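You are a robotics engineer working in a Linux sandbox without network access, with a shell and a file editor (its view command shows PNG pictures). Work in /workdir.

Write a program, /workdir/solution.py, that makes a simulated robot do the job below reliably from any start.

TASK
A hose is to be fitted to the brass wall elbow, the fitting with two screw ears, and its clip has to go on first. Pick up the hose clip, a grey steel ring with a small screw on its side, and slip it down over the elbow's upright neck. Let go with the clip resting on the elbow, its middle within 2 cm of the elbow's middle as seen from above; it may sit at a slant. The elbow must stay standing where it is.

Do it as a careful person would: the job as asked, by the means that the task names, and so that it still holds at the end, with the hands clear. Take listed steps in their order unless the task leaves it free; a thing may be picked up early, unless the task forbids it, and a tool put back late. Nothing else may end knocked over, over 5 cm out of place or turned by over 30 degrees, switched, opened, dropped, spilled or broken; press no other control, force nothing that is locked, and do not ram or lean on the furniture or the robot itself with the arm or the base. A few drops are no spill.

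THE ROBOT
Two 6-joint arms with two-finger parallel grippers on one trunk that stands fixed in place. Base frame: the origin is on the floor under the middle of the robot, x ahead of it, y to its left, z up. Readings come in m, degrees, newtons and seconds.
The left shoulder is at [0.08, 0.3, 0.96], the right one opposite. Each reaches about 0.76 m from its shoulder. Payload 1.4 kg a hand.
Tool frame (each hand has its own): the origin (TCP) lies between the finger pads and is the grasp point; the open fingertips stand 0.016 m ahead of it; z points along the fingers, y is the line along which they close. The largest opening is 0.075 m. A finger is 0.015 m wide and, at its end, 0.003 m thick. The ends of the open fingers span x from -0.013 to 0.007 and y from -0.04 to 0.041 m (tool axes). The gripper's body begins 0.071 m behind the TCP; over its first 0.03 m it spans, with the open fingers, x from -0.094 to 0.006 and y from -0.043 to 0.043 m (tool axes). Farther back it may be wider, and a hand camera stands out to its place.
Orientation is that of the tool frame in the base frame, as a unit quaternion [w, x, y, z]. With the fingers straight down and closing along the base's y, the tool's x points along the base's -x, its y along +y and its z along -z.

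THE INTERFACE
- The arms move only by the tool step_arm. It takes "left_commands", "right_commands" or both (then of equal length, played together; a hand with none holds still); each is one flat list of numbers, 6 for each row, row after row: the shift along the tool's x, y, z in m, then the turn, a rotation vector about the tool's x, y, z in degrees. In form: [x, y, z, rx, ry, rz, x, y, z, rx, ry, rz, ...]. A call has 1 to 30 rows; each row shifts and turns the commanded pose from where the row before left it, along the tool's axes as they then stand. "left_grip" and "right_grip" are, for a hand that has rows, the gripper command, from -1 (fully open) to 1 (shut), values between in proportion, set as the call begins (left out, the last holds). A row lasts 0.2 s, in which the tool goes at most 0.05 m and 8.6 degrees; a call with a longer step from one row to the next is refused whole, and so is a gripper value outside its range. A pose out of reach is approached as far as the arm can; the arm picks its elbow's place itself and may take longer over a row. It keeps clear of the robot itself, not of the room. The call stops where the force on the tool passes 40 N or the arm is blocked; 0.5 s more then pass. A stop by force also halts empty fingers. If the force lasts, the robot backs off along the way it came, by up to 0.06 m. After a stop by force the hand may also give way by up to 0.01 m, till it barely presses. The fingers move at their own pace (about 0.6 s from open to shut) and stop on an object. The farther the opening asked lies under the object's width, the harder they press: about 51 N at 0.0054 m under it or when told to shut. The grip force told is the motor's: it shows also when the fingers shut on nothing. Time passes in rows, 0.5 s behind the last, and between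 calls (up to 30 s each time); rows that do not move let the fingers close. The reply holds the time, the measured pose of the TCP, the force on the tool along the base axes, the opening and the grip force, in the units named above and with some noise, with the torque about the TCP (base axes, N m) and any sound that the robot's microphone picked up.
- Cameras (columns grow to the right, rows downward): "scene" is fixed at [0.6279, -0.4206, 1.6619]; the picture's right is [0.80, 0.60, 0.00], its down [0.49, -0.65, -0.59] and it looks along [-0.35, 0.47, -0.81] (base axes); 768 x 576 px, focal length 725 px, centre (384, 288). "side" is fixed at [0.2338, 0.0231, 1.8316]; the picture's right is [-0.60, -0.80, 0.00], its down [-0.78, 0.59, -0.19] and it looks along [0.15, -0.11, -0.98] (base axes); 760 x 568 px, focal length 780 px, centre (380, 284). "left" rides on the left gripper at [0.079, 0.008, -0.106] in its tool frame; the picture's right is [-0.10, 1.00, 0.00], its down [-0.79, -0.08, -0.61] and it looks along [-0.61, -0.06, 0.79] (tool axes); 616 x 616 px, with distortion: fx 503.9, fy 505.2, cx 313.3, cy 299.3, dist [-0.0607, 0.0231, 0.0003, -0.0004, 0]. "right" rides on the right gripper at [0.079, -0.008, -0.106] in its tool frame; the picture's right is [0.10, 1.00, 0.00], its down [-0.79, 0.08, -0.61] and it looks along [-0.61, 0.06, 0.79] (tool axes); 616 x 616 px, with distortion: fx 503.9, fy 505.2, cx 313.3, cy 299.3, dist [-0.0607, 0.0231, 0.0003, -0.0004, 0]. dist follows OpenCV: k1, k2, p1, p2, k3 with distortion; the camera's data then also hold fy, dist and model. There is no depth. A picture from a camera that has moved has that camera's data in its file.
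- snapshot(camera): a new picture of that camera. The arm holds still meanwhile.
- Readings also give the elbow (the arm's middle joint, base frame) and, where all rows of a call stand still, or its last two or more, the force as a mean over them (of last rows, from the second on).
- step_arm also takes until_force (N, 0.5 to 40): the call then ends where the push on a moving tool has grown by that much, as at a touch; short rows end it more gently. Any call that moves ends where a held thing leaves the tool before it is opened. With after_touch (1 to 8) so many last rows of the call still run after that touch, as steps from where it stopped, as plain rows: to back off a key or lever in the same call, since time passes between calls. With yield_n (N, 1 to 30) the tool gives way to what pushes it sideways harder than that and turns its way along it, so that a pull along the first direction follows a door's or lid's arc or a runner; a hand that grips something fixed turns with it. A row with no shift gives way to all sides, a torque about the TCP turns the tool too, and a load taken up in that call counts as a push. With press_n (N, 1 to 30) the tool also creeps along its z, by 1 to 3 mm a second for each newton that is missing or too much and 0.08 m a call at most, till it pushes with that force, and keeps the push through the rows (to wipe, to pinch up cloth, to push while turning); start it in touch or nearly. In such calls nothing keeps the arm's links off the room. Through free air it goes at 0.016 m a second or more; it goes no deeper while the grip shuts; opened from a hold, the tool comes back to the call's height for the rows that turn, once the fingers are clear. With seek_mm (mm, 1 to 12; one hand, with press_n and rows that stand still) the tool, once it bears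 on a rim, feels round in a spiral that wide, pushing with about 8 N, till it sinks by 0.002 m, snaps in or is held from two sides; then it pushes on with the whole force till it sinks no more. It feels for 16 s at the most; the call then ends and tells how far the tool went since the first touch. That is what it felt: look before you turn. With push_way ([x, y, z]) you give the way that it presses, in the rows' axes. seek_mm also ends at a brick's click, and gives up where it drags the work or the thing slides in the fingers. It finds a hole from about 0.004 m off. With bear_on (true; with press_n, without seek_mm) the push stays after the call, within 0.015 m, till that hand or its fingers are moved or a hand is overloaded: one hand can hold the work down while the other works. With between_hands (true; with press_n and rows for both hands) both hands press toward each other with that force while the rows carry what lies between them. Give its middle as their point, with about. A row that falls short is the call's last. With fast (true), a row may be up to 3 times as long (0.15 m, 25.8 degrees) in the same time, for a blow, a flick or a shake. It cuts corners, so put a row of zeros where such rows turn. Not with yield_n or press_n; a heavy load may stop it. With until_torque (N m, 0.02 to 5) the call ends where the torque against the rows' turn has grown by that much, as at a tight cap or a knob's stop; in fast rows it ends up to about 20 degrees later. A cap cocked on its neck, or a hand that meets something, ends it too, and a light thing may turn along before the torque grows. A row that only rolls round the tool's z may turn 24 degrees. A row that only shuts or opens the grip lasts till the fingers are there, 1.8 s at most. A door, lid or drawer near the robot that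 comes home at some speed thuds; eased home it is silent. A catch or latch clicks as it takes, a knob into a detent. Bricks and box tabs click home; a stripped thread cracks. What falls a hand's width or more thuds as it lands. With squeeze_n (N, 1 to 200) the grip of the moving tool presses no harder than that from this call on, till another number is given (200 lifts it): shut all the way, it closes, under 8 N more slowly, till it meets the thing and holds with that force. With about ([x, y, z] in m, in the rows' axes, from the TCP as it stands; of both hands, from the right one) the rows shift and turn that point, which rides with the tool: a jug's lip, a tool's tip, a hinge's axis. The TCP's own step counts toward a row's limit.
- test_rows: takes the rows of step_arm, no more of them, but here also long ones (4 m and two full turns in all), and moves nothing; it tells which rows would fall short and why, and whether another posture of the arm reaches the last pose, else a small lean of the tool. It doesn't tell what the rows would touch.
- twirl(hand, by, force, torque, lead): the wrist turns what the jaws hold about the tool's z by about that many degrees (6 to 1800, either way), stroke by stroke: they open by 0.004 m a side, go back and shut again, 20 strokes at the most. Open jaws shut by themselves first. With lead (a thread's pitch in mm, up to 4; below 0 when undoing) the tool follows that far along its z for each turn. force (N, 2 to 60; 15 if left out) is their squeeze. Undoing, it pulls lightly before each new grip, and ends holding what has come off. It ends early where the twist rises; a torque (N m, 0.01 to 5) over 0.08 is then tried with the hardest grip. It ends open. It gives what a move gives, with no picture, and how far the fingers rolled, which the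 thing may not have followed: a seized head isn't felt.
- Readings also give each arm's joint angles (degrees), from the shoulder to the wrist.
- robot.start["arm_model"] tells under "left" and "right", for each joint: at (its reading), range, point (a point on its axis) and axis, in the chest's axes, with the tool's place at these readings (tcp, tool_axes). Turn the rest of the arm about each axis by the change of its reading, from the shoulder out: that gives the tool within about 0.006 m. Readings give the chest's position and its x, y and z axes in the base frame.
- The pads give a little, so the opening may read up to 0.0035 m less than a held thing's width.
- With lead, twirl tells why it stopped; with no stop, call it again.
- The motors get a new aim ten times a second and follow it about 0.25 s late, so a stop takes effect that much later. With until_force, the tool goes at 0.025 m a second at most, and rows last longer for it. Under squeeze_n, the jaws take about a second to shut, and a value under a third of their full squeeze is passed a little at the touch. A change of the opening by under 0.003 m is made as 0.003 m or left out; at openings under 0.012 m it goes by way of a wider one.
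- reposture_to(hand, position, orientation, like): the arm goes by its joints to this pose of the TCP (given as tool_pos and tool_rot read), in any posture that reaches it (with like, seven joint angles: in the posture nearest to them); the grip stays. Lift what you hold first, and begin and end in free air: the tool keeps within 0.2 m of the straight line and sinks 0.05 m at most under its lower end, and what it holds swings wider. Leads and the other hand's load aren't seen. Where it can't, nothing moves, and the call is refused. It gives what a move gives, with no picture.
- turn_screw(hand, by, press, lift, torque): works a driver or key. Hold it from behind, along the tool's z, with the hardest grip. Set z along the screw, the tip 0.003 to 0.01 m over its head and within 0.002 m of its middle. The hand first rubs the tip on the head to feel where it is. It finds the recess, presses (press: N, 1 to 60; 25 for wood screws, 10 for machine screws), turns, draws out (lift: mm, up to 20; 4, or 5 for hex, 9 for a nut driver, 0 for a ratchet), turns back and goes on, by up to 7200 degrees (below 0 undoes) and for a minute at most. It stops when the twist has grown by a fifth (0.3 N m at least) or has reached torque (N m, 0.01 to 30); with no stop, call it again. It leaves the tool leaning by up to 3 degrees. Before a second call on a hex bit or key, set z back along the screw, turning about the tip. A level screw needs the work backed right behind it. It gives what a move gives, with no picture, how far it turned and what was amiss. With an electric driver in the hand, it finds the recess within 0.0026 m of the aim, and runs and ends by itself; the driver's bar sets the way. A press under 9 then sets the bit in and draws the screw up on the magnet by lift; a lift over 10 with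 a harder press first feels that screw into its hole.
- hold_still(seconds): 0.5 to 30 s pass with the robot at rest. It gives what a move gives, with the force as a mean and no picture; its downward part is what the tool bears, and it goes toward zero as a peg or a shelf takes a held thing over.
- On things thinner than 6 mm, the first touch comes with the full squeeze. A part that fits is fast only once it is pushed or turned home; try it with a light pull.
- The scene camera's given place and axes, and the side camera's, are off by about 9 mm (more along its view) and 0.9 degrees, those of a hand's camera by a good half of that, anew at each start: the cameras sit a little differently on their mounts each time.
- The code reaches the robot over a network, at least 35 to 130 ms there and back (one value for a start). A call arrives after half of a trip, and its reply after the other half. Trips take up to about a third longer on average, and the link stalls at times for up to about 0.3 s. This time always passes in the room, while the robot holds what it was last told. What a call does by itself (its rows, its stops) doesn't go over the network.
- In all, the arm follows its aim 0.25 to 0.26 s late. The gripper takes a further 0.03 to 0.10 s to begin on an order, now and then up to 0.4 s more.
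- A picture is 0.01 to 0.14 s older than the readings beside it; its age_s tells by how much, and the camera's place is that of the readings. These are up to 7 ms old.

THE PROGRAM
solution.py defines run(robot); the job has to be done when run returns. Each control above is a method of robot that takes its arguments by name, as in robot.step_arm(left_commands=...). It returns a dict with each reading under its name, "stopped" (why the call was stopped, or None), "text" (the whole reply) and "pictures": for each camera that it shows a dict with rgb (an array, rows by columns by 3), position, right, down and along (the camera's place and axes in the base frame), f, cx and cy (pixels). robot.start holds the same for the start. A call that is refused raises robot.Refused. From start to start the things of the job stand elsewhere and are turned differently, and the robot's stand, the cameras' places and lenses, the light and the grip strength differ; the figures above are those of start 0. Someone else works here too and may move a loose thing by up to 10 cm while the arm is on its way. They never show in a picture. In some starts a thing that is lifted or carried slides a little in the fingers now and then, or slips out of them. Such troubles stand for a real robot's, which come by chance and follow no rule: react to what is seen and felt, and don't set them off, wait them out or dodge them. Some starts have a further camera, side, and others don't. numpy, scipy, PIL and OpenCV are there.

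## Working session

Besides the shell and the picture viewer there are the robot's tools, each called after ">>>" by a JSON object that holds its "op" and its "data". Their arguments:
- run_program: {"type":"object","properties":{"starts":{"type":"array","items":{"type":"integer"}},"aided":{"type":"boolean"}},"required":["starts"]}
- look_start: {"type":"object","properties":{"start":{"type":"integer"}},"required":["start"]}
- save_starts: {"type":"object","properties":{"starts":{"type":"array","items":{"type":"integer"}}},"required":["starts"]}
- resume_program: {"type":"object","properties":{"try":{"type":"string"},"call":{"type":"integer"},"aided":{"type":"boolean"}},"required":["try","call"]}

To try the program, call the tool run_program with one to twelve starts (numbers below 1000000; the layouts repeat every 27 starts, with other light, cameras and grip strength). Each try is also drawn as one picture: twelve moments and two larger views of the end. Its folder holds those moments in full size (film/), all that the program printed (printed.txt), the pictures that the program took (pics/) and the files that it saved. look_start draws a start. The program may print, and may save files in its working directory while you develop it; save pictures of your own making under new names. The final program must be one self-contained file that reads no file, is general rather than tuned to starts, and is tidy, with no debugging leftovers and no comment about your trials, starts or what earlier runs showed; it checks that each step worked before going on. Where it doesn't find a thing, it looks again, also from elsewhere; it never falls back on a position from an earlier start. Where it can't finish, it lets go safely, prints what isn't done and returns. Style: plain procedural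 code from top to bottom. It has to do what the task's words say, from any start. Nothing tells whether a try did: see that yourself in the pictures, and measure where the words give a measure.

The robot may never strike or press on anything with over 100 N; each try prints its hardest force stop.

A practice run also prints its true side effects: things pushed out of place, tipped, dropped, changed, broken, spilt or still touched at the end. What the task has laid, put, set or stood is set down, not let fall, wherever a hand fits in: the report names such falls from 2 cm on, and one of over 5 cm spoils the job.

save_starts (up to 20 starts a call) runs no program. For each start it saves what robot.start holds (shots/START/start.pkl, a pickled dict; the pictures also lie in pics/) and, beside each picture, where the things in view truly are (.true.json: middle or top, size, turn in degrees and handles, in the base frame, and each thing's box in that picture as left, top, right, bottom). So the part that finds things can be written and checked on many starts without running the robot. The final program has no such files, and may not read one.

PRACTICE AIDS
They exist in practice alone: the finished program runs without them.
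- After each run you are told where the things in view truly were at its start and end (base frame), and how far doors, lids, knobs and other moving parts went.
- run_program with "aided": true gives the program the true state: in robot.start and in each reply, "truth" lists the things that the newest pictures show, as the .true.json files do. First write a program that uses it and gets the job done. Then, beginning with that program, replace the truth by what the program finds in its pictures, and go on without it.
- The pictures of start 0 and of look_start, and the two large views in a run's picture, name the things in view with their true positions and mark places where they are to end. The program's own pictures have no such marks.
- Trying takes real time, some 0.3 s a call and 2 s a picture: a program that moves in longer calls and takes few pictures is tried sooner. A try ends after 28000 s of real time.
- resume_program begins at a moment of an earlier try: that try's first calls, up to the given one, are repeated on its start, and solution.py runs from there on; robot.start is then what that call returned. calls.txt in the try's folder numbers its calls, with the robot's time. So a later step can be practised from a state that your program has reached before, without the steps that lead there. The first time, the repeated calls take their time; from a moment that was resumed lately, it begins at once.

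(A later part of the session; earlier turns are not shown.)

```bash
cd /workdir; cat > summ.py <<'E'
import pickle,json,glob,os,sys
import numpy as np
for n in sorted(int(d) for d in os.listdir('shots')):
    s=pickle.load(open(f'shots/{n}/start.pkl','rb'))
    th={}
    for f in glob.glob(f'shots/{n}/pics/*.true.json'):
        cam=f.split('_')[-1].split('.')[0]
        for t in json.load(open(f))['things']:
            if 'size' in t:
                th.setdefault((t['name'],tuple(t['centre'])),[t,[]])[1].append(cam if 'box' in t else '-'+cam)
    print(n,list(s['pictures']),s['pictures']['scene']['position'],round(s['pictures']['scene']['f']),s['pictures']['scene']['rgb'].shape,s['right_tool_pos'],s['chest position'])
    for (k,c),(t,cams) in th.items():
        print('    ',k,c,t['size'],t['yaw'],t['tilt'],t['foot_top_z'],cams)
E
python3 summ.py
```

```text
0 ['scene', 'right', 'left', 'side'] [ 0.6279 -0.4206  1.6619] 725 (576, 768, 3) [0.3064, -0.2979, 0.8846] [0.0004, -0.0002, 0.96]
     hose clip (0.489, -0.164, 0.906) [0.042, 0.049, 0.012] -37.0 0 [0.9, 0.912] ['side', 'scene', '-right', '-left']
     round brass wall elbow (0.446, 0.045, 0.917) [0.054, 0.041, 0.034] 90.0 0 [0.9, 0.933] ['side', 'scene', '-right', '-left']
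     copper coupling (0.725, -0.144, 0.909) [0.028, 0.017, 0.017] -90.0 0 [0.9, 0.917] ['side', '-scene', '-right', '-left']
     copper coupling (0.701, -0.088, 0.909) [0.028, 0.017, 0.017] -67.0 0 [0.9, 0.917] ['side', 'scene', '-right', '-left']
1 ['scene', 'right', 'left', 'side'] [ 0.0115 -0.7316  1.8476] 791 (576, 768, 3) [0.3082, -0.3003, 0.8849] [0.0001, -0.0001, 0.96]
     hose clip (0.551, 0.003, 0.906) [0.042, 0.049, 0.012] -51.0 0 [0.9, 0.912] ['side', 'scene', '-right', '-left']
     round brass wall elbow (0.501, 0.218, 0.917) [0.054, 0.041, 0.034] -44.0 0 [0.9, 0.933] ['side', 'scene', '-right', '-left']
     copper coupling (0.725, -0.144, 0.909) [0.028, 0.017, 0.017] -90.0 0 [0.9, 0.917] ['side', 'scene', '-right', '-left']
     tee bin (0.735, 0.425, 0.926) [0.112, 0.128, 0.052] -90.0 0 [0.9, 0.952] ['side', 'scene', '-right', '-left']
     copper coupling (0.701, -0.088, 0.909) [0.028, 0.017, 0.017] -67.0 0 [0.9, 0.917] ['side', 'scene', '-right', '-left']
2 ['scene', 'right', 'left', 'side'] [ 0.0266 -0.7398  1.8469] 791 (576, 768, 3) [0.3032, -0.2998, 0.8841] [0.0, -0.0, 0.9599]
     hose clip (0.538, 0.034, 0.906) [0.042, 0.049, 0.012] 168.0 0 [0.9, 0.912] ['side', 'scene', '-right', '-left']
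     round brass wall elbow (0.556, 0.17, 0.917) [0.054, 0.041, 0.034] 163.0 0 [0.9, 0.933] ['side', 'scene', '-right', '-left']
3 ['scene', 'right', 'left', 'side'] [ 0.1019 -0.907   1.6918] 791 (576, 768, 3) [0.3023, -0.2998, 0.8841] [0.0002, -0.0001, 0.9599]
     hose clip (0.472, 0.122, 0.906) [0.042, 0.049, 0.012] -79.0 0 [0.9, 0.912] ['side', 'scene', '-right', '-left']
     round brass wall elbow (0.617, 0.194, 0.917) [0.054, 0.041, 0.034] -7.0 0 [0.9, 0.933] ['side', 'scene', '-right', '-left']
     tube tray (0.53, -0.66, 0.911) [0.2, 0.125, 0.022] -90.0 0 [0.9, 0.922] ['side', '-scene', '-right', '-left']
4 ['scene', 'right', 'left', 'side'] [ 0.2632 -0.4394  1.6863] 791 (576, 768, 3) [0.3966, -0.3008, 0.8842] [-0.0001, -0.0002, 0.9599]
     hose clip (0.589, -0.034, 0.906) [0.042, 0.049, 0.012] 151.0 0 [0.9, 0.912] ['side', 'scene', '-right', '-left']
     round brass wall elbow (0.488, 0.18, 0.917) [0.054, 0.041, 0.034] -40.0 0 [0.9, 0.933] ['side', 'scene', '-right', 'left']
     tee bin (0.785, 0.425, 0.926) [0.112, 0.128, 0.052] -90.0 0 [0.9, 0.952] ['-side', 'scene', '-right', '-left']
     copper coupling (0.775, -0.144, 0.909) [0.028, 0.017, 0.017] -90.0 0 [0.9, 0.917] ['side', 'scene', '-right', '-left']
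     copper coupling (0.751, -0.088, 0.909) [0.028, 0.017, 0.017] -67.0 0 [0.9, 0.917] ['side', 'scene', '-right', '-left']
     copper coupling (0.773, -0.12, 0.909) [0.029, 0.017, 0.017] 178.0 0 [0.9, 0.917] ['side', 'scene', '-right', '-left']
     copper coupling (0.739, -0.053, 0.909) [0.029, 0.017, 0.017] -113.0 0 [0.9, 0.917] ['side', 'scene', '-right', '-left']
     copper coupling (0.81, -0.194, 0.909) [0.028, 0.017, 0.017] -93.0 0 [0.9, 0.917] ['side', '-scene', '-right', '-left']
     copper coupling (0.774, -0.097, 0.909) [0.028, 0.017, 0.017] -90.0 0 [0.9, 0.917] ['side', 'scene', '-right', '-left']
     copper coupling (0.797, -0.147, 0.909) [0.028, 0.017, 0.017] -71.0 0 [0.9, 0.917] ['side', 'scene', '-right', '-left']
     copper coupling (0.757, -0.059, 0.909) [0.027, 0.017, 0.017] -111.0 0 [0.9, 0.917] ['side', 'scene', '-right', '-left']
     copper slip coupling (0.819, -0.167, 0.909) [0.029, 0.017, 0.017] -163.0 0 [0.9, 0.917] ['side', '-scene', '-right', '-left']
     copper coupling (0.775, -0.066, 0.909) [0.027, 0.017, 0.017] -112.0 0 [0.9, 0.917] ['side', 'scene', '-right', '-left']
     copper coupling (0.816, -0.144, 0.909) [0.027, 0.017, 0.017] -73.0 0 [0.9, 0.917] ['side', 'scene', '-right', '-left']
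5 ['scene', 'right', 'left', 'side'] [ 0.4799 -0.5447  1.6886] 791 (576, 768, 3) [0.3981, -0.301, 0.8852] [0.0002, 0.0, 0.9599]
     hose clip (0.653, -0.308, 0.906) [0.042, 0.049, 0.012] -169.0 0 [0.9, 0.912] ['side', 'scene', '-right', '-left']
     round brass wall elbow (0.591, -0.084, 0.917) [0.054, 0.041, 0.034] -114.0 0 [0.9, 0.933] ['side', 'scene', '-right', '-left']
     tee bin (0.785, 0.425, 0.926) [0.112, 0.128, 0.052] -90.0 0 [0.9, 0.952] ['side', 'scene', '-right', '-left']
     copper coupling (0.775, -0.144, 0.909) [0.028, 0.017, 0.017] -90.0 0 [0.9, 0.917] ['side', 'scene', '-right', '-left']
     copper coupling (0.751, -0.088, 0.909) [0.028, 0.017, 0.017] -67.0 0 [0.9, 0.917] ['side', 'scene', '-right', '-left']
     copper coupling (0.773, -0.12, 0.909) [0.029, 0.017, 0.017] 178.0 0 [0.9, 0.917] ['side', 'scene', '-right', '-left']
     copper coupling (0.739, -0.053, 0.909) [0.029, 0.017, 0.017] -113.0 0 [0.9, 0.917] ['side', 'scene', '-right', '-left']
     copper coupling (0.81, -0.194, 0.909) [0.028, 0.017, 0.017] -93.0 0 [0.9, 0.917] ['side', 'scene', '-right', '-left']
     copper coupling (0.774, -0.097, 0.909) [0.028, 0.017, 0.017] -90.0 0 [0.9, 0.917] ['side', 'scene', '-right', '-left']
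     copper coupling (0.797, -0.147, 0.909) [0.028, 0.017, 0.017] -71.0 0 [0.9, 0.917] ['side', 'scene', '-right', '-left']
     copper coupling (0.757, -0.059, 0.909) [0.027, 0.017, 0.017] -111.0 0 [0.9, 0.917] ['side', 'scene', '-right', '-left']
     copper slip coupling (0.819, -0.167, 0.909) [0.029, 0.017, 0.017] -163.0 0 [0.9, 0.917] ['side', 'scene', '-right', '-left']
6 ['scene', 'right', 'left', 'side'] [0.1945 0.4663 1.6801] 530 (576, 768, 3) [0.3066, -0.2994, 0.884] [0.0002, -0.0001, 0.9599]
     hose clip (0.623, -0.291, 0.906) [0.042, 0.049, 0.012] 97.0 0 [0.9, 0.912] ['side', 'scene', '-right', '-left']
     round brass wall elbow (0.505, -0.058, 0.917) [0.054, 0.041, 0.034] -136.0 0 [0.9, 0.933] ['side', 'scene', '-right', '-left']
     copper coupling (0.701, -0.138, 0.909) [0.028, 0.017, 0.017] -67.0 0 [0.9, 0.917] ['side', 'scene', '-right', '-left']
     copper coupling (0.689, -0.103, 0.909) [0.029, 0.017, 0.017] -113.0 0 [0.9, 0.917] ['side', 'scene', '-right', '-left']
     copper coupling (0.725, -0.194, 0.909) [0.028, 0.017, 0.017] -90.0 0 [0.9, 0.917] ['side', 'scene', '-right', '-left']
     hand brush (0.6, 0.35, 0.553) [0.284, 0.036, 0.078] -86.0 0 [0.514, 0.592] ['-side', '-scene', '-right', 'left']
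     copper coupling (0.723, -0.17, 0.909) [0.029, 0.017, 0.017] 178.0 0 [0.9, 0.917] ['side', 'scene', '-right', '-left']
     tee bin (0.735, 0.375, 0.926) [0.112, 0.128, 0.052] -90.0 0 [0.9, 0.952] ['side', 'scene', '-right', '-left']
     copper coupling (0.707, -0.109, 0.909) [0.027, 0.017, 0.017] -111.0 0 [0.9, 0.917] ['side', 'scene', '-right', '-left']
     copper coupling (0.724, -0.147, 0.909) [0.028, 0.017, 0.017] -90.0 0 [0.9, 0.917] ['side', 'scene', '-right', '-left']
7 ['scene', 'right', 'left', 'side'] [ 0.7257 -0.5732  1.502 ] 791 (576, 768, 3) [0.3073, -0.3002, 0.8842] [-0.0, 0.0001, 0.96]
     hose clip (0.543, -0.098, 0.906) [0.042, 0.049, 0.012] 2.0 0 [0.9, 0.912] ['side', 'scene', '-right', '-left']
     round brass wall elbow (0.481, -0.014, 0.917) [0.054, 0.041, 0.034] -12.0 0 [0.9, 0.933] ['side', 'scene', '-right', '-left']
     copper coupling (0.701, -0.138, 0.909) [0.028, 0.017, 0.017] -67.0 0 [0.9, 0.917] ['side', 'scene', '-right', '-left']
     copper coupling (0.689, -0.103, 0.909) [0.029, 0.017, 0.017] -113.0 0 [0.9, 0.917] ['side', 'scene', '-right', '-left']
     copper coupling (0.725, -0.194, 0.909) [0.028, 0.017, 0.017] -90.0 0 [0.9, 0.917] ['side', '-scene', '-right', '-left']
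     hand brush (0.6, 0.35, 0.553) [0.284, 0.036, 0.078] -86.0 0 [0.514, 0.592] ['-side', '-scene', '-right', 'left']
     copper coupling (0.723, -0.17, 0.909) [0.029, 0.017, 0.017] 178.0 0 [0.9, 0.917] ['side', '-scene', '-right', '-left']
     tee bin (0.735, 0.375, 0.926) [0.112, 0.128, 0.052] -90.0 0 [0.9, 0.952] ['side', 'scene', '-right', '-left']
     copper coupling (0.707, -0.109, 0.909) [0.027, 0.017, 0.017] -111.0 0 [0.9, 0.917] ['side', 'scene', '-right', '-left']
     copper coupling (0.724, -0.147, 0.909) [0.028, 0.017, 0.017] -90.0 0 [0.9, 0.917] ['side', '-scene', '-right', '-left']
8 ['scene', 'right', 'left', 'side'] [1.0239 0.2926 1.4924] 791 (576, 768, 3) [0.3059, -0.2999, 0.884] [-0.0, -0.0001, 0.96]
     hose clip (0.58, -0.024, 0.906) [0.042, 0.049, 0.012] 97.0 0 [0.9, 0.912] ['side', 'scene', '-right', '-left']
     round brass wall elbow (0.484, 0.005, 0.917) [0.054, 0.041, 0.034] 105.0 0 [0.9, 0.933] ['side', 'scene', '-right', '-left']
     copper coupling (0.725, -0.144, 0.909) [0.028, 0.017, 0.017] -90.0 0 [0.9, 0.917] ['side', 'scene', '-right', '-left']
     copper coupling (0.701, -0.088, 0.909) [0.028, 0.017, 0.017] -67.0 0 [0.9, 0.917] ['side', 'scene', '-right', '-left']
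9 ['scene', 'right', 'left', 'side'] [1.0674 0.0974 1.5352] 791 (576, 768, 3) [0.3997, -0.2993, 0.8853] [0.0, -0.0001, 0.9602]
     hose clip (0.492, 0.077, 0.906) [0.042, 0.049, 0.012] 139.0 0 [0.9, 0.912] ['side', 'scene', '-right', '-left']
     round brass wall elbow (0.606, 0.266, 0.917) [0.054, 0.041, 0.034] 149.0 0 [0.9, 0.933] ['side', 'scene', '-right', '-left']
     copper coupling (0.775, -0.144, 0.909) [0.028, 0.017, 0.017] -90.0 0 [0.9, 0.917] ['side', '-scene', '-right', '-left']
     tee bin (0.785, 0.425, 0.926) [0.112, 0.128, 0.052] -90.0 0 [0.9, 0.952] ['side', 'scene', '-right', '-left']
     copper coupling (0.751, -0.088, 0.909) [0.028, 0.017, 0.017] -67.0 0 [0.9, 0.917] ['side', '-scene', '-right', '-left']
     copper coupling (0.773, -0.12, 0.909) [0.029, 0.017, 0.017] 178.0 0 [0.9, 0.917] ['side', '-scene', '-right', '-left']
     copper coupling (0.739, -0.053, 0.909) [0.029, 0.017, 0.017] -113.0 0 [0.9, 0.917] ['side', '-scene', '-right', '-left']
     copper coupling (0.81, -0.194, 0.909) [0.028, 0.017, 0.017] -93.0 0 [0.9, 0.917] ['side', '-scene', '-right', '-left']
     copper coupling (0.774, -0.097, 0.909) [0.028, 0.017, 0.017] -90.0 0 [0.9, 0.917] ['side', '-scene', '-right', '-left']
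     copper coupling (0.797, -0.147, 0.909) [0.028, 0.017, 0.017] -71.0 0 [0.9, 0.917] ['side', '-scene', '-right', '-left']
     copper coupling (0.757, -0.059, 0.909) [0.027, 0.017, 0.017] -111.0 0 [0.9, 0.917] ['side', '-scene', '-right', '-left']
     copper slip coupling (0.819, -0.167, 0.909) [0.029, 0.017, 0.017] -163.0 0 [0.9, 0.917] ['side', '-scene', '-right', '-left']
     copper coupling (0.775, -0.066, 0.909) [0.027, 0.017, 0.017] -112.0 0 [0.9, 0.917] ['side', '-scene', '-right', '-left']
10 ['scene', 'right', 'left', 'side'] [0.8212 0.4873 1.4768] 791 (576, 768, 3) [0.3048, -0.2982, 0.8838] [-0.0, -0.0, 0.9598]
     hose clip (0.46, -0.267, 0.906) [0.042, 0.049, 0.012] -53.0 0 [0.9, 0.912] ['side', 'scene', '-right', '-left']
     round brass wall elbow (0.438, 0.036, 0.917) [0.054, 0.041, 0.034] 96.0 0 [0.9, 0.933] ['side', 'scene', '-right', '-left']
     copper coupling (0.725, -0.144, 0.909) [0.028, 0.017, 0.017] -90.0 0 [0.9, 0.917] ['side', 'scene', '-right', '-left']
     copper coupling (0.701, -0.088, 0.909) [0.028, 0.017, 0.017] -67.0 0 [0.9, 0.917] ['side', 'scene', '-right', '-left']
11 ['scene', 'right', 'left', 'side'] [ 0.2063 -0.4792  1.6603] 609 (576, 768, 3) [0.3072, -0.2977, 0.8846] [-0.0001, -0.0001, 0.9601]
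     hose clip (0.579, -0.073, 0.906) [0.042, 0.049, 0.012] -3.0 0 [0.9, 0.912] ['side', 'scene', '-right', '-left']
     round brass wall elbow (0.5, 0.121, 0.917) [0.054, 0.041, 0.034] -158.0 0 [0.9, 0.933] ['side', 'scene', '-right', 'left']
     copper coupling (0.725, -0.144, 0.909) [0.028, 0.017, 0.017] -90.0 0 [0.9, 0.917] ['side', 'scene', '-right', '-left']
     copper coupling (0.701, -0.088, 0.909) [0.028, 0.017, 0.017] -67.0 0 [0.9, 0.917] ['side', 'scene', '-right', '-left']
     tee bin (0.735, 0.425, 0.926) [0.112, 0.128, 0.052] -90.0 0 [0.9, 0.952] ['-side', 'scene', '-right', '-left']
12 ['scene', 'right', 'left', 'side'] [ 0.2118 -0.4379  1.6949] 756 (576, 768, 3) [0.3065, -0.2981, 0.8842] [-0.0001, 0.0002, 0.9599]
     hose clip (0.571, -0.162, 0.906) [0.042, 0.049, 0.012] -41.0 0 [0.9, 0.912] ['side', 'scene', '-right', '-left']
     round brass wall elbow (0.543, -0.065, 0.917) [0.054, 0.041, 0.034] 107.0 0 [0.9, 0.933] ['side', 'scene', '-right', '-left']
     copper coupling (0.725, -0.144, 0.909) [0.028, 0.017, 0.017] -90.0 0 [0.9, 0.917] ['side', 'scene', '-right', '-left']
     copper coupling (0.701, -0.088, 0.909) [0.028, 0.017, 0.017] -67.0 0 [0.9, 0.917] ['side', 'scene', '-right', '-left']
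     tee bin (0.735, 0.425, 0.926) [0.112, 0.128, 0.052] -90.0 0 [0.9, 0.952] ['-side', 'scene', '-right', '-left']
13 ['scene', 'right', 'left', 'side'] [0.0686 0.6478 1.9412] 791 (576, 768, 3) [0.3065, -0.3003, 0.8845] [-0.0001, 0.0001, 0.9599]
     hose clip (0.524, -0.189, 0.906) [0.042, 0.049, 0.012] 172.0 0 [0.9, 0.912] ['side', 'scene', '-right', '-left']
     round brass wall elbow (0.501, 0.092, 0.917) [0.054, 0.041, 0.034] 91.0 0 [0.9, 0.933] ['side', 'scene', '-right', '-left']
     copper coupling (0.725, -0.144, 0.909) [0.028, 0.017, 0.017] -90.0 0 [0.9, 0.917] ['side', 'scene', '-right', '-left']
     short copper tube (0.516, -0.695, 0.912) [0.1, 0.016, 0.016] -92.0 0 [0.904, 0.92] ['-side', 'scene', '-right', '-left']
     copper coupling (0.701, -0.088, 0.909) [0.028, 0.017, 0.017] -67.0 0 [0.9, 0.917] ['side', 'scene', '-right', '-left']
     tee bin (0.735, 0.425, 0.926) [0.112, 0.128, 0.052] -90.0 0 [0.9, 0.952] ['side', 'scene', '-right', '-left']
14 ['scene', 'right', 'left', 'side'] [ 0.0891 -0.6043  1.9414] 791 (576, 768, 3) [0.398, -0.2979, 0.8845] [0.0001, 0.0001, 0.96]
     hose clip (0.641, -0.187, 0.906) [0.042, 0.049, 0.012] 176.0 0 [0.9, 0.912] ['side', 'scene', '-right', '-left']
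     round brass wall elbow (0.551, -0.141, 0.917) [0.054, 0.041, 0.034] -152.0 0 [0.9, 0.933] ['side', 'scene', 'right', '-left']
     copper coupling (0.775, -0.144, 0.909) [0.028, 0.017, 0.017] -90.0 0 [0.9, 0.917] ['side', 'scene', '-right', '-left']
     tee bin (0.785, 0.425, 0.926) [0.112, 0.128, 0.052] -90.0 0 [0.9, 0.952] ['side', 'scene', '-right', '-left']
     copper coupling (0.751, -0.088, 0.909) [0.028, 0.017, 0.017] -67.0 0 [0.9, 0.917] ['side', 'scene', '-right', '-left']
     copper coupling (0.773, -0.12, 0.909) [0.029, 0.017, 0.017] 178.0 0 [0.9, 0.917] ['side', 'scene', '-right', '-left']
     copper coupling (0.739, -0.053, 0.909) [0.029, 0.017, 0.017] -113.0 0 [0.9, 0.917] ['side', 'scene', '-right', '-left']
     copper coupling (0.81, -0.194, 0.909) [0.028, 0.017, 0.017] -93.0 0 [0.9, 0.917] ['side', 'scene', '-right', '-left']
     copper coupling (0.774, -0.097, 0.909) [0.028, 0.017, 0.017] -90.0 0 [0.9, 0.917] ['side', 'scene', '-right', '-left']
< truncated lines 122-210 >
...be (0.522, -0.66, 0.912) [0.17, 0.016, 0.016] -90.0 0 [0.904, 0.92] ['side', '-scene', '-right', '-left']
     copper coupling (0.673, -0.07, 0.909) [0.029, 0.017, 0.017] 178.0 0 [0.9, 0.917] ['side', 'scene', '-right', '-left']
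     copper coupling (0.651, -0.038, 0.909) [0.028, 0.017, 0.017] -67.0 0 [0.9, 0.917] ['side', 'scene', '-right', '-left']
     copper coupling (0.71, -0.144, 0.909) [0.028, 0.017, 0.017] -93.0 0 [0.9, 0.917] ['side', 'scene', '-right', '-left']
26 ['scene', 'right', 'left', 'side'] [ 1.0313 -0.3322  1.4283] 791 (576, 768, 3) [0.3965, -0.3005, 0.8852] [0.0001, -0.0, 0.96]
     hose clip (0.574, 0.037, 0.906) [0.042, 0.049, 0.012] -44.0 0 [0.9, 0.912] ['side', 'scene', '-right', '-left']
     round brass wall elbow (0.489, 0.125, 0.917) [0.054, 0.041, 0.034] -147.0 0 [0.9, 0.933] ['side', 'scene', '-right', '-left']
     tee bin (0.785, 0.475, 0.926) [0.112, 0.128, 0.052] -90.0 0 [0.9, 0.952] ['side', '-scene', '-right', '-left']
     copper coupling (0.775, -0.094, 0.909) [0.028, 0.017, 0.017] -90.0 0 [0.9, 0.917] ['side', '-scene', '-right', '-left']
     copper coupling (0.773, -0.07, 0.909) [0.029, 0.017, 0.017] 178.0 0 [0.9, 0.917] ['side', '-scene', '-right', '-left']
     copper coupling (0.751, -0.038, 0.909) [0.028, 0.017, 0.017] -67.0 0 [0.9, 0.917] ['side', '-scene', '-right', '-left']
     copper coupling (0.81, -0.144, 0.909) [0.028, 0.017, 0.017] -93.0 0 [0.9, 0.917] ['side', '-scene', '-right', '-left']
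     copper slip coupling (0.768, 0.047, 0.909) [0.029, 0.017, 0.017] -110.0 0 [0.9, 0.917] ['side', '-scene', '-right', '-left']
     copper coupling (0.797, -0.097, 0.909) [0.028, 0.017, 0.017] -71.0 0 [0.9, 0.917] ['side', '-scene', '-right', '-left']
27 ['scene', 'right', 'left', 'side'] [ 0.9081 -0.328   1.5106] 767 (576, 768, 3) [0.3065, -0.2979, 0.8846] [0.0, 0.0003, 0.96]
     hose clip (0.489, -0.164, 0.906) [0.042, 0.049, 0.012] -37.0 0 [0.9, 0.912] ['side', 'scene', '-right', '-left']
     round brass wall elbow (0.446, 0.045, 0.917) [0.054, 0.041, 0.034] 90.0 0 [0.9, 0.933] ['side', 'scene', '-right', '-left']
     copper coupling (0.725, -0.144, 0.909) [0.028, 0.017, 0.017] -90.0 0 [0.9, 0.917] ['side', '-scene', '-right', '-left']
     copper coupling (0.701, -0.088, 0.909) [0.028, 0.017, 0.017] -67.0 0 [0.9, 0.917] ['side', '-scene', '-right', '-left']
     tee bin (0.735, 0.425, 0.926) [0.112, 0.128, 0.052] -90.0 0 [0.9, 0.952] ['side', '-scene', '-right', '-left']
     short copper tube (0.516, -0.695, 0.912) [0.1, 0.016, 0.016] -92.0 0 [0.904, 0.92] ['side', '-scene', '-right', '-left']
28 ['scene', 'right', 'left', 'side'] [0.6107 0.462  1.688 ] 791 (576, 768, 3) [0.3081, -0.2992, 0.8849] [-0.0, -0.0002, 0.9601]
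     hose clip (0.551, 0.003, 0.906) [0.042, 0.049, 0.012] -51.0 0 [0.9, 0.912] ['side', 'scene', '-right', '-left']
     round brass wall elbow (0.501, 0.218, 0.917) [0.054, 0.041, 0.034] -44.0 0 [0.9, 0.933] ['side', 'scene', '-right', '-left']
     copper coupling (0.725, -0.144, 0.909) [0.028, 0.017, 0.017] -90.0 0 [0.9, 0.917] ['side', 'scene', '-right', '-left']
     tee bin (0.735, 0.425, 0.926) [0.112, 0.128, 0.052] -90.0 0 [0.9, 0.952] ['side', '-scene', '-right', '-left']
     copper coupling (0.701, -0.088, 0.909) [0.028, 0.017, 0.017] -67.0 0 [0.9, 0.917] ['side', 'scene', '-right', '-left']
     short copper tube (0.516, -0.695, 0.912) [0.1, 0.016, 0.016] -92.0 0 [0.904, 0.92] ['-side', 'scene', '-right', '-left']
29 ['scene', 'right', 'left', 'side'] [ 0.5034 -0.4708  1.7117] 791 (576, 768, 3) [0.3029, -0.2998, 0.8841] [0.0, -0.0002, 0.9601]
     hose clip (0.538, 0.034, 0.906) [0.042, 0.049, 0.012] 168.0 0 [0.9, 0.912] ['side', 'scene', '-right', '-left']
     round brass wall elbow (0.556, 0.17, 0.917) [0.054, 0.041, 0.034] 163.0 0 [0.9, 0.933] ['side', 'scene', '-right', '-left']
30 ['scene', 'right', 'left', 'side'] [ 0.1591 -0.4958  1.6287] 547 (576, 768, 3) [0.3029, -0.2986, 0.8841] [0.0, -0.0, 0.9599]
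     hose clip (0.472, 0.122, 0.906) [0.042, 0.049, 0.012] -79.0 0 [0.9, 0.912] ['side', 'scene', '-right', '-left']
     round brass wall elbow (0.617, 0.194, 0.917) [0.054, 0.041, 0.034] -7.0 0 [0.9, 0.933] ['side', 'scene', '-right', '-left']
31 ['scene', 'right', 'left', 'side'] [0.2411 0.4198 1.6933] 708 (576, 768, 3) [0.3959, -0.2995, 0.8847] [0.0001, -0.0001, 0.96]
     hose clip (0.589, -0.034, 0.906) [0.042, 0.049, 0.012] 151.0 0 [0.9, 0.912] ['side', 'scene', '-right', '-left']
     round brass wall elbow (0.488, 0.18, 0.917) [0.054, 0.041, 0.034] -40.0 0 [0.9, 0.933] ['side', 'scene', '-right', 'left']
     tee bin (0.785, 0.425, 0.926) [0.112, 0.128, 0.052] -90.0 0 [0.9, 0.952] ['side', 'scene', '-right', '-left']
     copper coupling (0.775, -0.144, 0.909) [0.028, 0.017, 0.017] -90.0 0 [0.9, 0.917] ['side', 'scene', '-right', '-left']
     copper coupling (0.751, -0.088, 0.909) [0.028, 0.017, 0.017] -67.0 0 [0.9, 0.917] ['side', 'scene', '-right', '-left']
     copper coupling (0.773, -0.12, 0.909) [0.029, 0.017, 0.017] 178.0 0 [0.9, 0.917] ['side', 'scene', '-right', '-left']
     copper coupling (0.739, -0.053, 0.909) [0.029, 0.017, 0.017] -113.0 0 [0.9, 0.917] ['side', 'scene', '-right', '-left']
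     copper coupling (0.81, -0.194, 0.909) [0.028, 0.017, 0.017] -93.0 0 [0.9, 0.917] ['side', 'scene', '-right', '-left']
     copper coupling (0.774, -0.097, 0.909) [0.028, 0.017, 0.017] -90.0 0 [0.9, 0.917] ['side', 'scene', '-right', '-left']
     copper coupling (0.797, -0.147, 0.909) [0.028, 0.017, 0.017] -71.0 0 [0.9, 0.917] ['side', 'scene', '-right', '-left']
     copper coupling (0.757, -0.059, 0.909) [0.027, 0.017, 0.017] -111.0 0 [0.9, 0.917] ['side', 'scene', '-right', '-left']
     copper slip coupling (0.819, -0.167, 0.909) [0.029, 0.017, 0.017] -163.0 0 [0.9, 0.917] ['side', 'scene', '-right', '-left']
32 ['scene', 'right', 'left', 'side'] [0.0095 1.1502 1.9777] 791 (576, 768, 3) [0.398, -0.2992, 0.8844] [0.0001, 0.0002, 0.9601]
     hose clip (0.653, -0.308, 0.906) [0.042, 0.049, 0.012] -169.0 0 [0.9, 0.912] ['side', 'scene', '-right', '-left']
     round brass wall elbow (0.591, -0.084, 0.917) [0.054, 0.041, 0.034] -114.0 0 [0.9, 0.933] ['side', 'scene', '-right', '-left']
     copper coupling (0.775, -0.144, 0.909) [0.028, 0.017, 0.017] -90.0 0 [0.9, 0.917] ['side', 'scene', '-right', '-left']
     tee bin (0.785, 0.425, 0.926) [0.112, 0.128, 0.052] -90.0 0 [0.9, 0.952] ['-side', 'scene', '-right', '-left']
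     copper coupling (0.751, -0.088, 0.909) [0.028, 0.017, 0.017] -67.0 0 [0.9, 0.917] ['side', 'scene', '-right', '-left']
     copper coupling (0.773, -0.12, 0.909) [0.029, 0.017, 0.017] 178.0 0 [0.9, 0.917] ['side', 'scene', '-right', '-left']
     copper coupling (0.739, -0.053, 0.909) [0.029, 0.017, 0.017] -113.0 0 [0.9, 0.917] ['side', 'scene', '-right', '-left']
     copper coupling (0.81, -0.194, 0.909) [0.028, 0.017, 0.017] -93.0 0 [0.9, 0.917] ['side', 'scene', '-right', '-left']
     copper coupling (0.774, -0.097, 0.909) [0.028, 0.017, 0.017] -90.0 0 [0.9, 0.917] ['side', 'scene', '-right', '-left']
     copper coupling (0.797, -0.147, 0.909) [0.028, 0.017, 0.017] -71.0 0 [0.9, 0.917] ['side', 'scene', '-right', '-left']
     short copper tube (0.566, -0.695, 0.912) [0.1, 0.016, 0.016] -92.0 0 [0.904, 0.92] ['side', '-scene', '-right', '-left']
     copper coupling (0.757, -0.059, 0.909) [0.027, 0.017, 0.017] -111.0 0 [0.9, 0.917] ['side', 'scene', '-right', '-left']
33 ['scene', 'right', 'left', 'side'] [0.1752 0.5248 1.623 ] 541 (576, 768, 3) [0.3068, -0.2991, 0.8841] [-0.0001, 0.0, 0.96]
     hose clip (0.623, -0.291, 0.906) [0.042, 0.049, 0.012] 97.0 0 [0.9, 0.912] ['side', 'scene', '-right', '-left']
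     round brass wall elbow (0.505, -0.058, 0.917) [0.054, 0.041, 0.034] -136.0 0 [0.9, 0.933] ['side', 'scene', '-right', '-left']
     copper coupling (0.701, -0.138, 0.909) [0.028, 0.017, 0.017] -67.0 0 [0.9, 0.917] ['side', 'scene', '-right', '-left']
     copper coupling (0.689, -0.103, 0.909) [0.029, 0.017, 0.017] -113.0 0 [0.9, 0.917] ['side', 'scene', '-right', '-left']
     copper coupling (0.725, -0.194, 0.909) [0.028, 0.017, 0.017] -90.0 0 [0.9, 0.917] ['side', 'scene', '-right', '-left']
     copper coupling (0.723, -0.17, 0.909) [0.029, 0.017, 0.017] 178.0 0 [0.9, 0.917] ['side', 'scene', '-right', '-left']
     tee bin (0.735, 0.375, 0.926) [0.112, 0.128, 0.052] -90.0 0 [0.9, 0.952] ['-side', 'scene', '-right', '-left']
     copper coupling (0.707, -0.109, 0.909) [0.027, 0.017, 0.017] -111.0 0 [0.9, 0.917] ['side', 'scene', '-right', '-left']
     copper coupling (0.724, -0.147, 0.909) [0.028, 0.017, 0.017] -90.0 0 [0.9, 0.917] ['side', 'scene', '-right', '-left']
34 ['scene', 'right', 'left', 'side'] [ 0.6183 -0.5894  1.5481] 791 (576, 768, 3) [0.3077, -0.3021, 0.8846] [0.0, -0.0, 0.9601]
     hose clip (0.543, -0.098, 0.906) [0.042, 0.049, 0.012] 2.0 0 [0.9, 0.912] ['side', 'scene', '-right', '-left']
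     round brass wall elbow (0.481, -0.014, 0.917) [0.054, 0.041, 0.034] -12.0 0 [0.9, 0.933] ['side', 'scene', '-right', '-left']
     copper coupling (0.701, -0.138, 0.909) [0.028, 0.017, 0.017] -67.0 0 [0.9, 0.917] ['side', 'scene', '-right', '-left']
     copper coupling (0.689, -0.103, 0.909) [0.029, 0.017, 0.017] -113.0 0 [0.9, 0.917] ['side', 'scene', '-right', '-left']
     copper coupling (0.725, -0.194, 0.909) [0.028, 0.017, 0.017] -90.0 0 [0.9, 0.917] ['side', '-scene', '-right', '-left']
     hand brush (0.6, 0.35, 0.553) [0.284, 0.036, 0.078] -86.0 0 [0.514, 0.592] ['-side', '-scene', '-right', 'left']
     copper coupling (0.723, -0.17, 0.909) [0.029, 0.017, 0.017] 178.0 0 [0.9, 0.917] ['side', 'scene', '-right', '-left']
     tee bin (0.735, 0.375, 0.926) [0.112, 0.128, 0.052] -90.0 0 [0.9, 0.952] ['-side', 'scene', '-right', '-left']
     copper coupling (0.724, -0.147, 0.909) [0.028, 0.017, 0.017] -90.0 0 [0.9, 0.917] ['side', 'scene', '-right', '-left']
     copper coupling (0.707, -0.109, 0.909) [0.027, 0.017, 0.017] -111.0 0 [0.9, 0.917] ['side', 'scene', '-right', '-left']
35 ['scene', 'right', 'left', 'side'] [0.0642 0.7186 1.8852] 791 (576, 768, 3) [0.3057, -0.3003, 0.8842] [-0.0001, -0.0, 0.9599]
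     hose clip (0.58, -0.024, 0.906) [0.042, 0.049, 0.012] 97.0 0 [0.9, 0.912] ['side', 'scene', '-right', '-left']
     round brass wall elbow (0.484, 0.005, 0.917) [0.054, 0.041, 0.034] 105.0 0 [0.9, 0.933] ['side', 'scene', '-right', '-left']
     copper coupling (0.725, -0.144, 0.909) [0.028, 0.017, 0.017] -90.0 0 [0.9, 0.917] ['side', 'scene', '-right', '-left']
     short copper tube (0.516, -0.695, 0.912) [0.1, 0.016, 0.016] -92.0 0 [0.904, 0.92] ['-side', 'scene', '-right', '-left']
     copper coupling (0.701, -0.088, 0.909) [0.028, 0.017, 0.017] -67.0 0 [0.9, 0.917] ['side', 'scene', '-right', '-left']
     tee bin (0.735, 0.425, 0.926) [0.112, 0.128, 0.052] -90.0 0 [0.9, 0.952] ['side', 'scene', '-right', '-left']
36 ['scene', 'right', 'left', 'side'] [ 0.8685 -0.544   1.4379] 791 (576, 768, 3) [0.3999, -0.2973, 0.8864] [0.0001, 0.0001, 0.96]
     hose clip (0.492, 0.077, 0.906) [0.042, 0.049, 0.012] 139.0 0 [0.9, 0.912] ['side', 'scene', '-right', '-left']
     round brass wall elbow (0.606, 0.266, 0.917) [0.054, 0.041, 0.034] 149.0 0 [0.9, 0.933] ['side', 'scene', '-right', '-left']
     copper coupling (0.775, -0.144, 0.909) [0.028, 0.017, 0.017] -90.0 0 [0.9, 0.917] ['side', '-scene', '-right', '-left']
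     tee bin (0.785, 0.425, 0.926) [0.112, 0.128, 0.052] -90.0 0 [0.9, 0.952] ['side', 'scene', '-right', '-left']
     copper coupling (0.751, -0.088, 0.909) [0.028, 0.017, 0.017] -67.0 0 [0.9, 0.917] ['side', '-scene', '-right', '-left']
     copper coupling (0.773, -0.12, 0.909) [0.029, 0.017, 0.017] 178.0 0 [0.9, 0.917] ['side', '-scene', '-right', '-left']
     copper coupling (0.739, -0.053, 0.909) [0.029, 0.017, 0.017] -113.0 0 [0.9, 0.917] ['side', '-scene', '-right', '-left']
     copper coupling (0.81, -0.194, 0.909) [0.028, 0.017, 0.017] -93.0 0 [0.9, 0.917] ['side', '-scene', '-right', '-left']
     copper coupling (0.774, -0.097, 0.909) [0.028, 0.017, 0.017] -90.0 0 [0.9, 0.917] ['side', '-scene', '-right', '-left']
     copper coupling (0.797, -0.147, 0.909) [0.028, 0.017, 0.017] -71.0 0 [0.9, 0.917] ['side', '-scene', '-right', '-left']
     copper coupling (0.757, -0.059, 0.909) [0.027, 0.017, 0.017] -111.0 0 [0.9, 0.917] ['side', '-scene', '-right', '-left']
     copper slip coupling (0.819, -0.167, 0.909) [0.029, 0.017, 0.017] -163.0 0 [0.9, 0.917] ['side', '-scene', '-right', '-left']
     copper coupling (0.775, -0.066, 0.909) [0.027, 0.017, 0.017] -112.0 0 [0.9, 0.917] ['side', '-scene', '-right', '-left']
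     copper coupling (0.816, -0.144, 0.909) [0.027, 0.017, 0.017] -73.0 0 [0.9, 0.917] ['side', '-scene', '-right', '-left']
37 ['scene', 'right', 'left', 'side'] [0.046  0.5266 1.5869] 595 (576, 768, 3) [0.3052, -0.2981, 0.8841] [-0.0, -0.0001, 0.9601]
     hose clip (0.46, -0.267, 0.906) [0.042, 0.049, 0.012] -53.0 0 [0.9, 0.912] ['side', 'scene', '-right', '-left']
     round brass wall elbow (0.438, 0.036, 0.917) [0.054, 0.041, 0.034] 96.0 0 [0.9, 0.933] ['side', 'scene', '-right', '-left']
     copper coupling (0.725, -0.144, 0.909) [0.028, 0.017, 0.017] -90.0 0 [0.9, 0.917] ['side', 'scene', '-right', '-left']
     copper coupling (0.701, -0.088, 0.909) [0.028, 0.017, 0.017] -67.0 0 [0.9, 0.917] ['side', 'scene', '-right', '-left']
38 ['scene', 'right', 'left', 'side'] [ 0.0267 -0.5294  1.9983] 791 (576, 768, 3) [0.3071, -0.2978, 0.8846] [-0.0001, 0.0, 0.9601]
     hose clip (0.579, -0.073, 0.906) [0.042, 0.049, 0.012] -3.0 0 [0.9, 0.912] ['side', 'scene', '-right', '-left']
     round brass wall elbow (0.5, 0.121, 0.917) [0.054, 0.041, 0.034] -158.0 0 [0.9, 0.933] ['side', 'scene', '-right', 'left']
     copper coupling (0.725, -0.144, 0.909) [0.028, 0.017, 0.017] -90.0 0 [0.9, 0.917] ['side', 'scene', '-right', '-left']
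     copper coupling (0.701, -0.088, 0.909) [0.028, 0.017, 0.017] -67.0 0 [0.9, 0.917] ['side', 'scene', '-right', '-left']
     tee bin (0.735, 0.425, 0.926) [0.112, 0.128, 0.052] -90.0 0 [0.9, 0.952] ['side', 'scene', '-right', '-left']
39 ['scene', 'right', 'left', 'side'] [ 0.1109 -0.6142  1.9818] 791 (576, 768, 3) [0.3069, -0.3, 0.8847] [-0.0, -0.0, 0.9599]
     hose clip (0.571, -0.162, 0.906) [0.042, 0.049, 0.012] -41.0 0 [0.9, 0.912] ['side', 'scene', '-right', '-left']
     round brass wall elbow (0.543, -0.065, 0.917) [0.054, 0.041, 0.034] 107.0 0 [0.9, 0.933] ['side', 'scene', '-right', '-left']
     copper coupling (0.725, -0.144, 0.909) [0.028, 0.017, 0.017] -90.0 0 [0.9, 0.917] ['side', 'scene', '-right', '-left']
     tee bin (0.735, 0.425, 0.926) [0.112, 0.128, 0.052] -90.0 0 [0.9, 0.952] ['side', 'scene', '-right', '-left']
     copper coupling (0.701, -0.088, 0.909) [0.028, 0.017, 0.017] -67.0 0 [0.9, 0.917] ['side', 'scene', '-right', '-left']
     short copper tube (0.516, -0.695, 0.912) [0.1, 0.016, 0.016] -92.0 0 [0.904, 0.92] ['side', '-scene', '-right', '-left']
```

```bash
cd /workdir; cat > summ.py <<'E'
import pickle,json,glob,os,sys
import numpy as np
for n in range(27):
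    s=pickle.load(open(f'shots/{n}/start.pkl','rb'))
    th={}
    for f in glob.glob(f'shots/{n}/pics/*.true.json'):
        for t in json.load(open(f))['things']:
            th[t['name']]=t
    c=th['hose clip'];e=th['round brass wall elbow']
    print(n,'side' in s['pictures'],'clip',c['centre'],c['yaw'],'elbow',e['centre'],e['yaw'],'R',s['right_tool_pos'],'L',s['left_tool_pos'])
E
python3 summ.py
cat > mont.py <<'E'
import sys,cv2,numpy as np
def mont(ims,cols,size=None):
    if size: ims=[cv2.resize(i,size,interpolation=cv2.INTER_AREA if size[0]<i.shape[1] else cv2.INTER_CUBIC) for i in ims]
    h=max(i.shape[0] for i in ims);w=max(i.shape[1] for i in ims)
    rows=(len(ims)+cols-1)//cols
    out=np.zeros((rows*h,cols*w,3),np.uint8)
    for k,i in enumerate(ims):
        out[k//cols*h:k//cols*h+i.shape[0],k%cols*w:k%cols*w+i.shape[1]]=i
    return out
E
mkdir -p v; python3 -c "
from mont import *
import pickle
ims=[]
for n in range(1,13):
    s=pickle.load(open(f'shots/{n}/start.pkl','rb'))
    im=s['pictures']['scene']['rgb'][:,:,::-1].copy(); cv2.putText(im,str(n),(10,40),0,1.3,(0,255,255),3); ims.append(im)
cv2.imwrite('v/m1.jpg',mont(ims,4,(480,360)))
"
```

```text
0 True clip [0.489, -0.164, 0.906] -37.0 elbow [0.446, 0.045, 0.917] 90.0 R [0.3064, -0.2979, 0.8846] L [0.3068, 0.2976, 0.8854]
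1 True clip [0.551, 0.003, 0.906] -51.0 elbow [0.501, 0.218, 0.917] -44.0 R [0.3082, -0.3003, 0.8849] L [0.3065, 0.2991, 0.8849]
2 True clip [0.538, 0.034, 0.906] 168.0 elbow [0.556, 0.17, 0.917] 163.0 R [0.3032, -0.2998, 0.8841] L [0.3063, 0.3003, 0.8845]
3 True clip [0.472, 0.122, 0.906] -79.0 elbow [0.617, 0.194, 0.917] -7.0 R [0.3023, -0.2998, 0.8841] L [0.3072, 0.298, 0.8847]
4 True clip [0.589, -0.034, 0.906] 151.0 elbow [0.488, 0.18, 0.917] -40.0 R [0.3966, -0.3008, 0.8842] L [0.3986, 0.2994, 0.8852]
5 True clip [0.653, -0.308, 0.906] -169.0 elbow [0.591, -0.084, 0.917] -114.0 R [0.3981, -0.301, 0.8852] L [0.3974, 0.3029, 0.8866]
6 True clip [0.623, -0.291, 0.906] 97.0 elbow [0.505, -0.058, 0.917] -136.0 R [0.3066, -0.2994, 0.884] L [0.3063, 0.2999, 0.8853]
7 True clip [0.543, -0.098, 0.906] 2.0 elbow [0.481, -0.014, 0.917] -12.0 R [0.3073, -0.3002, 0.8842] L [0.3038, 0.3, 0.8855]
8 True clip [0.58, -0.024, 0.906] 97.0 elbow [0.484, 0.005, 0.917] 105.0 R [0.3059, -0.2999, 0.884] L [0.3029, 0.3007, 0.8911]
9 True clip [0.492, 0.077, 0.906] 139.0 elbow [0.606, 0.266, 0.917] 149.0 R [0.3997, -0.2993, 0.8853] L [0.3982, 0.2991, 0.8866]
10 True clip [0.46, -0.267, 0.906] -53.0 elbow [0.438, 0.036, 0.917] 96.0 R [0.3048, -0.2982, 0.8838] L [0.3029, 0.2992, 0.8855]
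11 True clip [0.579, -0.073, 0.906] -3.0 elbow [0.5, 0.121, 0.917] -158.0 R [0.3072, -0.2977, 0.8846] L [0.306, 0.302, 0.8854]
12 True clip [0.571, -0.162, 0.906] -41.0 elbow [0.543, -0.065, 0.917] 107.0 R [0.3065, -0.2981, 0.8842] L [0.3068, 0.3029, 0.8845]
13 True clip [0.524, -0.189, 0.906] 172.0 elbow [0.501, 0.092, 0.917] 91.0 R [0.3065, -0.3003, 0.8845] L [0.3054, 0.2984, 0.8864]
14 True clip [0.641, -0.187, 0.906] 176.0 elbow [0.551, -0.141, 0.917] -152.0 R [0.398, -0.2979, 0.8845] L [0.3986, 0.2988, 0.8849]
15 True clip [0.573, -0.066, 0.906] -130.0 elbow [0.498, 0.077, 0.917] 46.0 R [0.3057, -0.3002, 0.884] L [0.3056, 0.3009, 0.8844]
16 True clip [0.567, -0.044, 0.906] 75.0 elbow [0.623, 0.172, 0.917] 69.0 R [0.307, -0.3018, 0.8839] L [0.3058, 0.3007, 0.8846]
17 True clip [0.564, -0.268, 0.906] 36.0 elbow [0.46, -0.245, 0.917] -130.0 R [0.3066, -0.2977, 0.8848] L [0.3069, 0.3009, 0.8848]
18 True clip [0.57, -0.022, 0.906] 130.0 elbow [0.442, 0.07, 0.917] 167.0 R [0.3065, -0.3, 0.8844] L [0.305, 0.2995, 0.8848]
19 True clip [0.511, -0.243, 0.906] -179.0 elbow [0.48, -0.076, 0.917] -154.0 R [0.3048, -0.3004, 0.8837] L [0.302, 0.2997, 0.8879]
20 True clip [0.433, -0.13, 0.906] -5.0 elbow [0.536, -0.196, 0.917] -160.0 R [0.3056, -0.2999, 0.8843] L [0.309, 0.3027, 0.8851]
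21 True clip [0.439, 0.12, 0.906] -66.0 elbow [0.6, 0.208, 0.917] -104.0 R [0.3026, -0.2983, 0.8843] L [0.3057, 0.3022, 0.8845]
22 True clip [0.461, -0.11, 0.906] 27.0 elbow [0.392, -0.073, 0.917] 79.0 R [0.3064, -0.2996, 0.8839] L [0.3098, 0.3007, 0.8863]
23 True clip [0.559, -0.213, 0.906] 10.0 elbow [0.433, 0.047, 0.917] 132.0 R [0.3064, -0.3003, 0.8844] L [0.3065, 0.2999, 0.8848]
24 True clip [0.617, -0.084, 0.906] -106.0 elbow [0.545, -0.19, 0.917] -67.0 R [0.3047, -0.2995, 0.8837] L [0.3067, 0.3, 0.8842]
25 True clip [0.449, 0.055, 0.906] -64.0 elbow [0.447, 0.127, 0.917] 79.0 R [0.3065, -0.2993, 0.8843] L [0.3063, 0.2975, 0.8849]
26 True clip [0.574, 0.037, 0.906] -44.0 elbow [0.489, 0.125, 0.917] -147.0 R [0.3965, -0.3005, 0.8852] L [0.397, 0.2999, 0.8856]
```

View /workdir/v/m1.jpg

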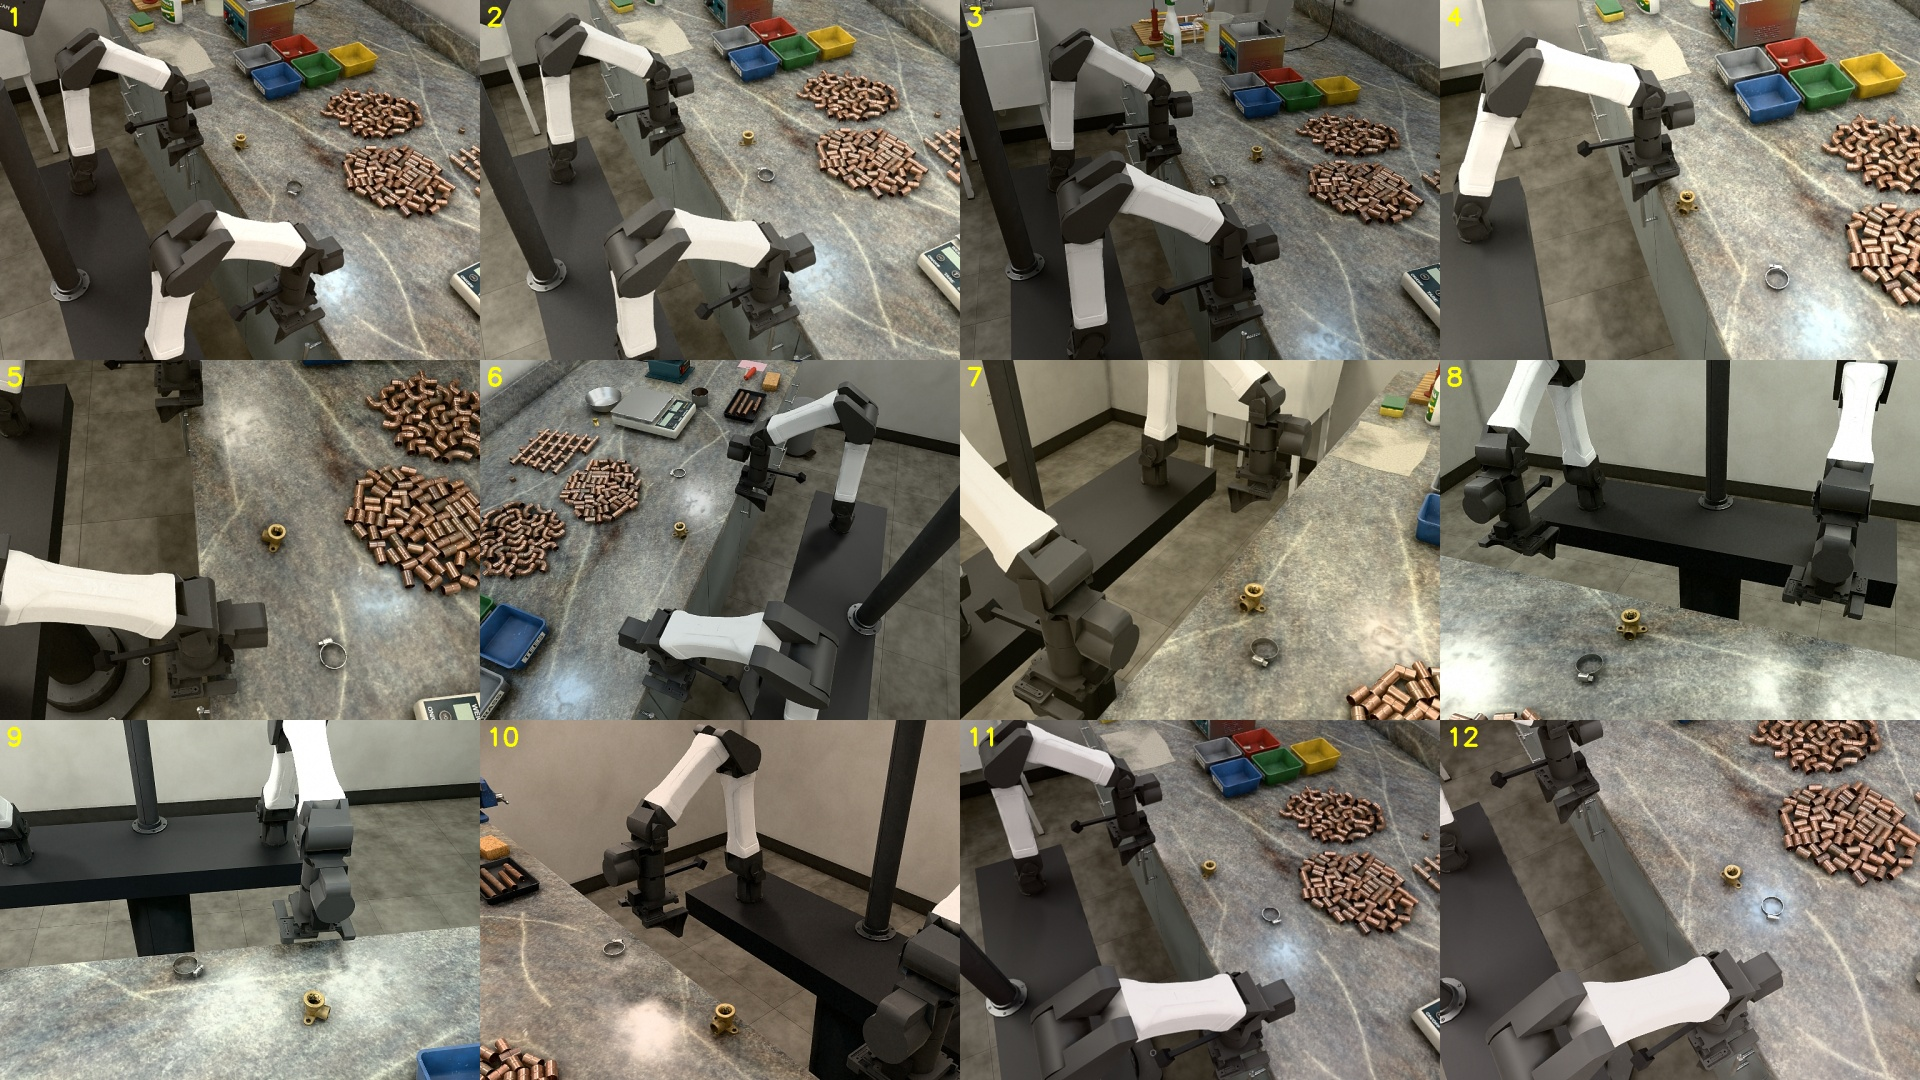

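```bash
cd /workdir; python3 -c "
from mont import *
import pickle,json
for nm,fn in (('hose clip','v/c.jpg'),('round brass wall elbow','v/e.jpg')):
  ims=[]
  for n in range(0,20):
    s=pickle.load(open(f'shots/{n}/start.pkl','rb'))
    for cam in ('scene','side'):
        if cam not in s['pictures']: continue
        t=[t for t in json.load(open(f'shots/{n}/pics/000_{cam}.true.json'))['things'] if t['name']==nm][0]
        b=t['box'];cx=(b[0]+b[2])/2;cy=(b[1]+b[3])/2
        im=cv2.getRectSubPix(s['pictures'][cam]['rgb'][:,:,::-1].copy(),(70,70),(cx,cy))
        im=cv2.resize(im,(210,210),interpolation=cv2.INTER_CUBIC); cv2.putText(im,f'{n}{cam[:2]}',(3,15),0,.5,(0,255,255),1); ims.append(im)
  cv2.imwrite(fn,mont(ims,8))
"
```

```text
(no output)
```

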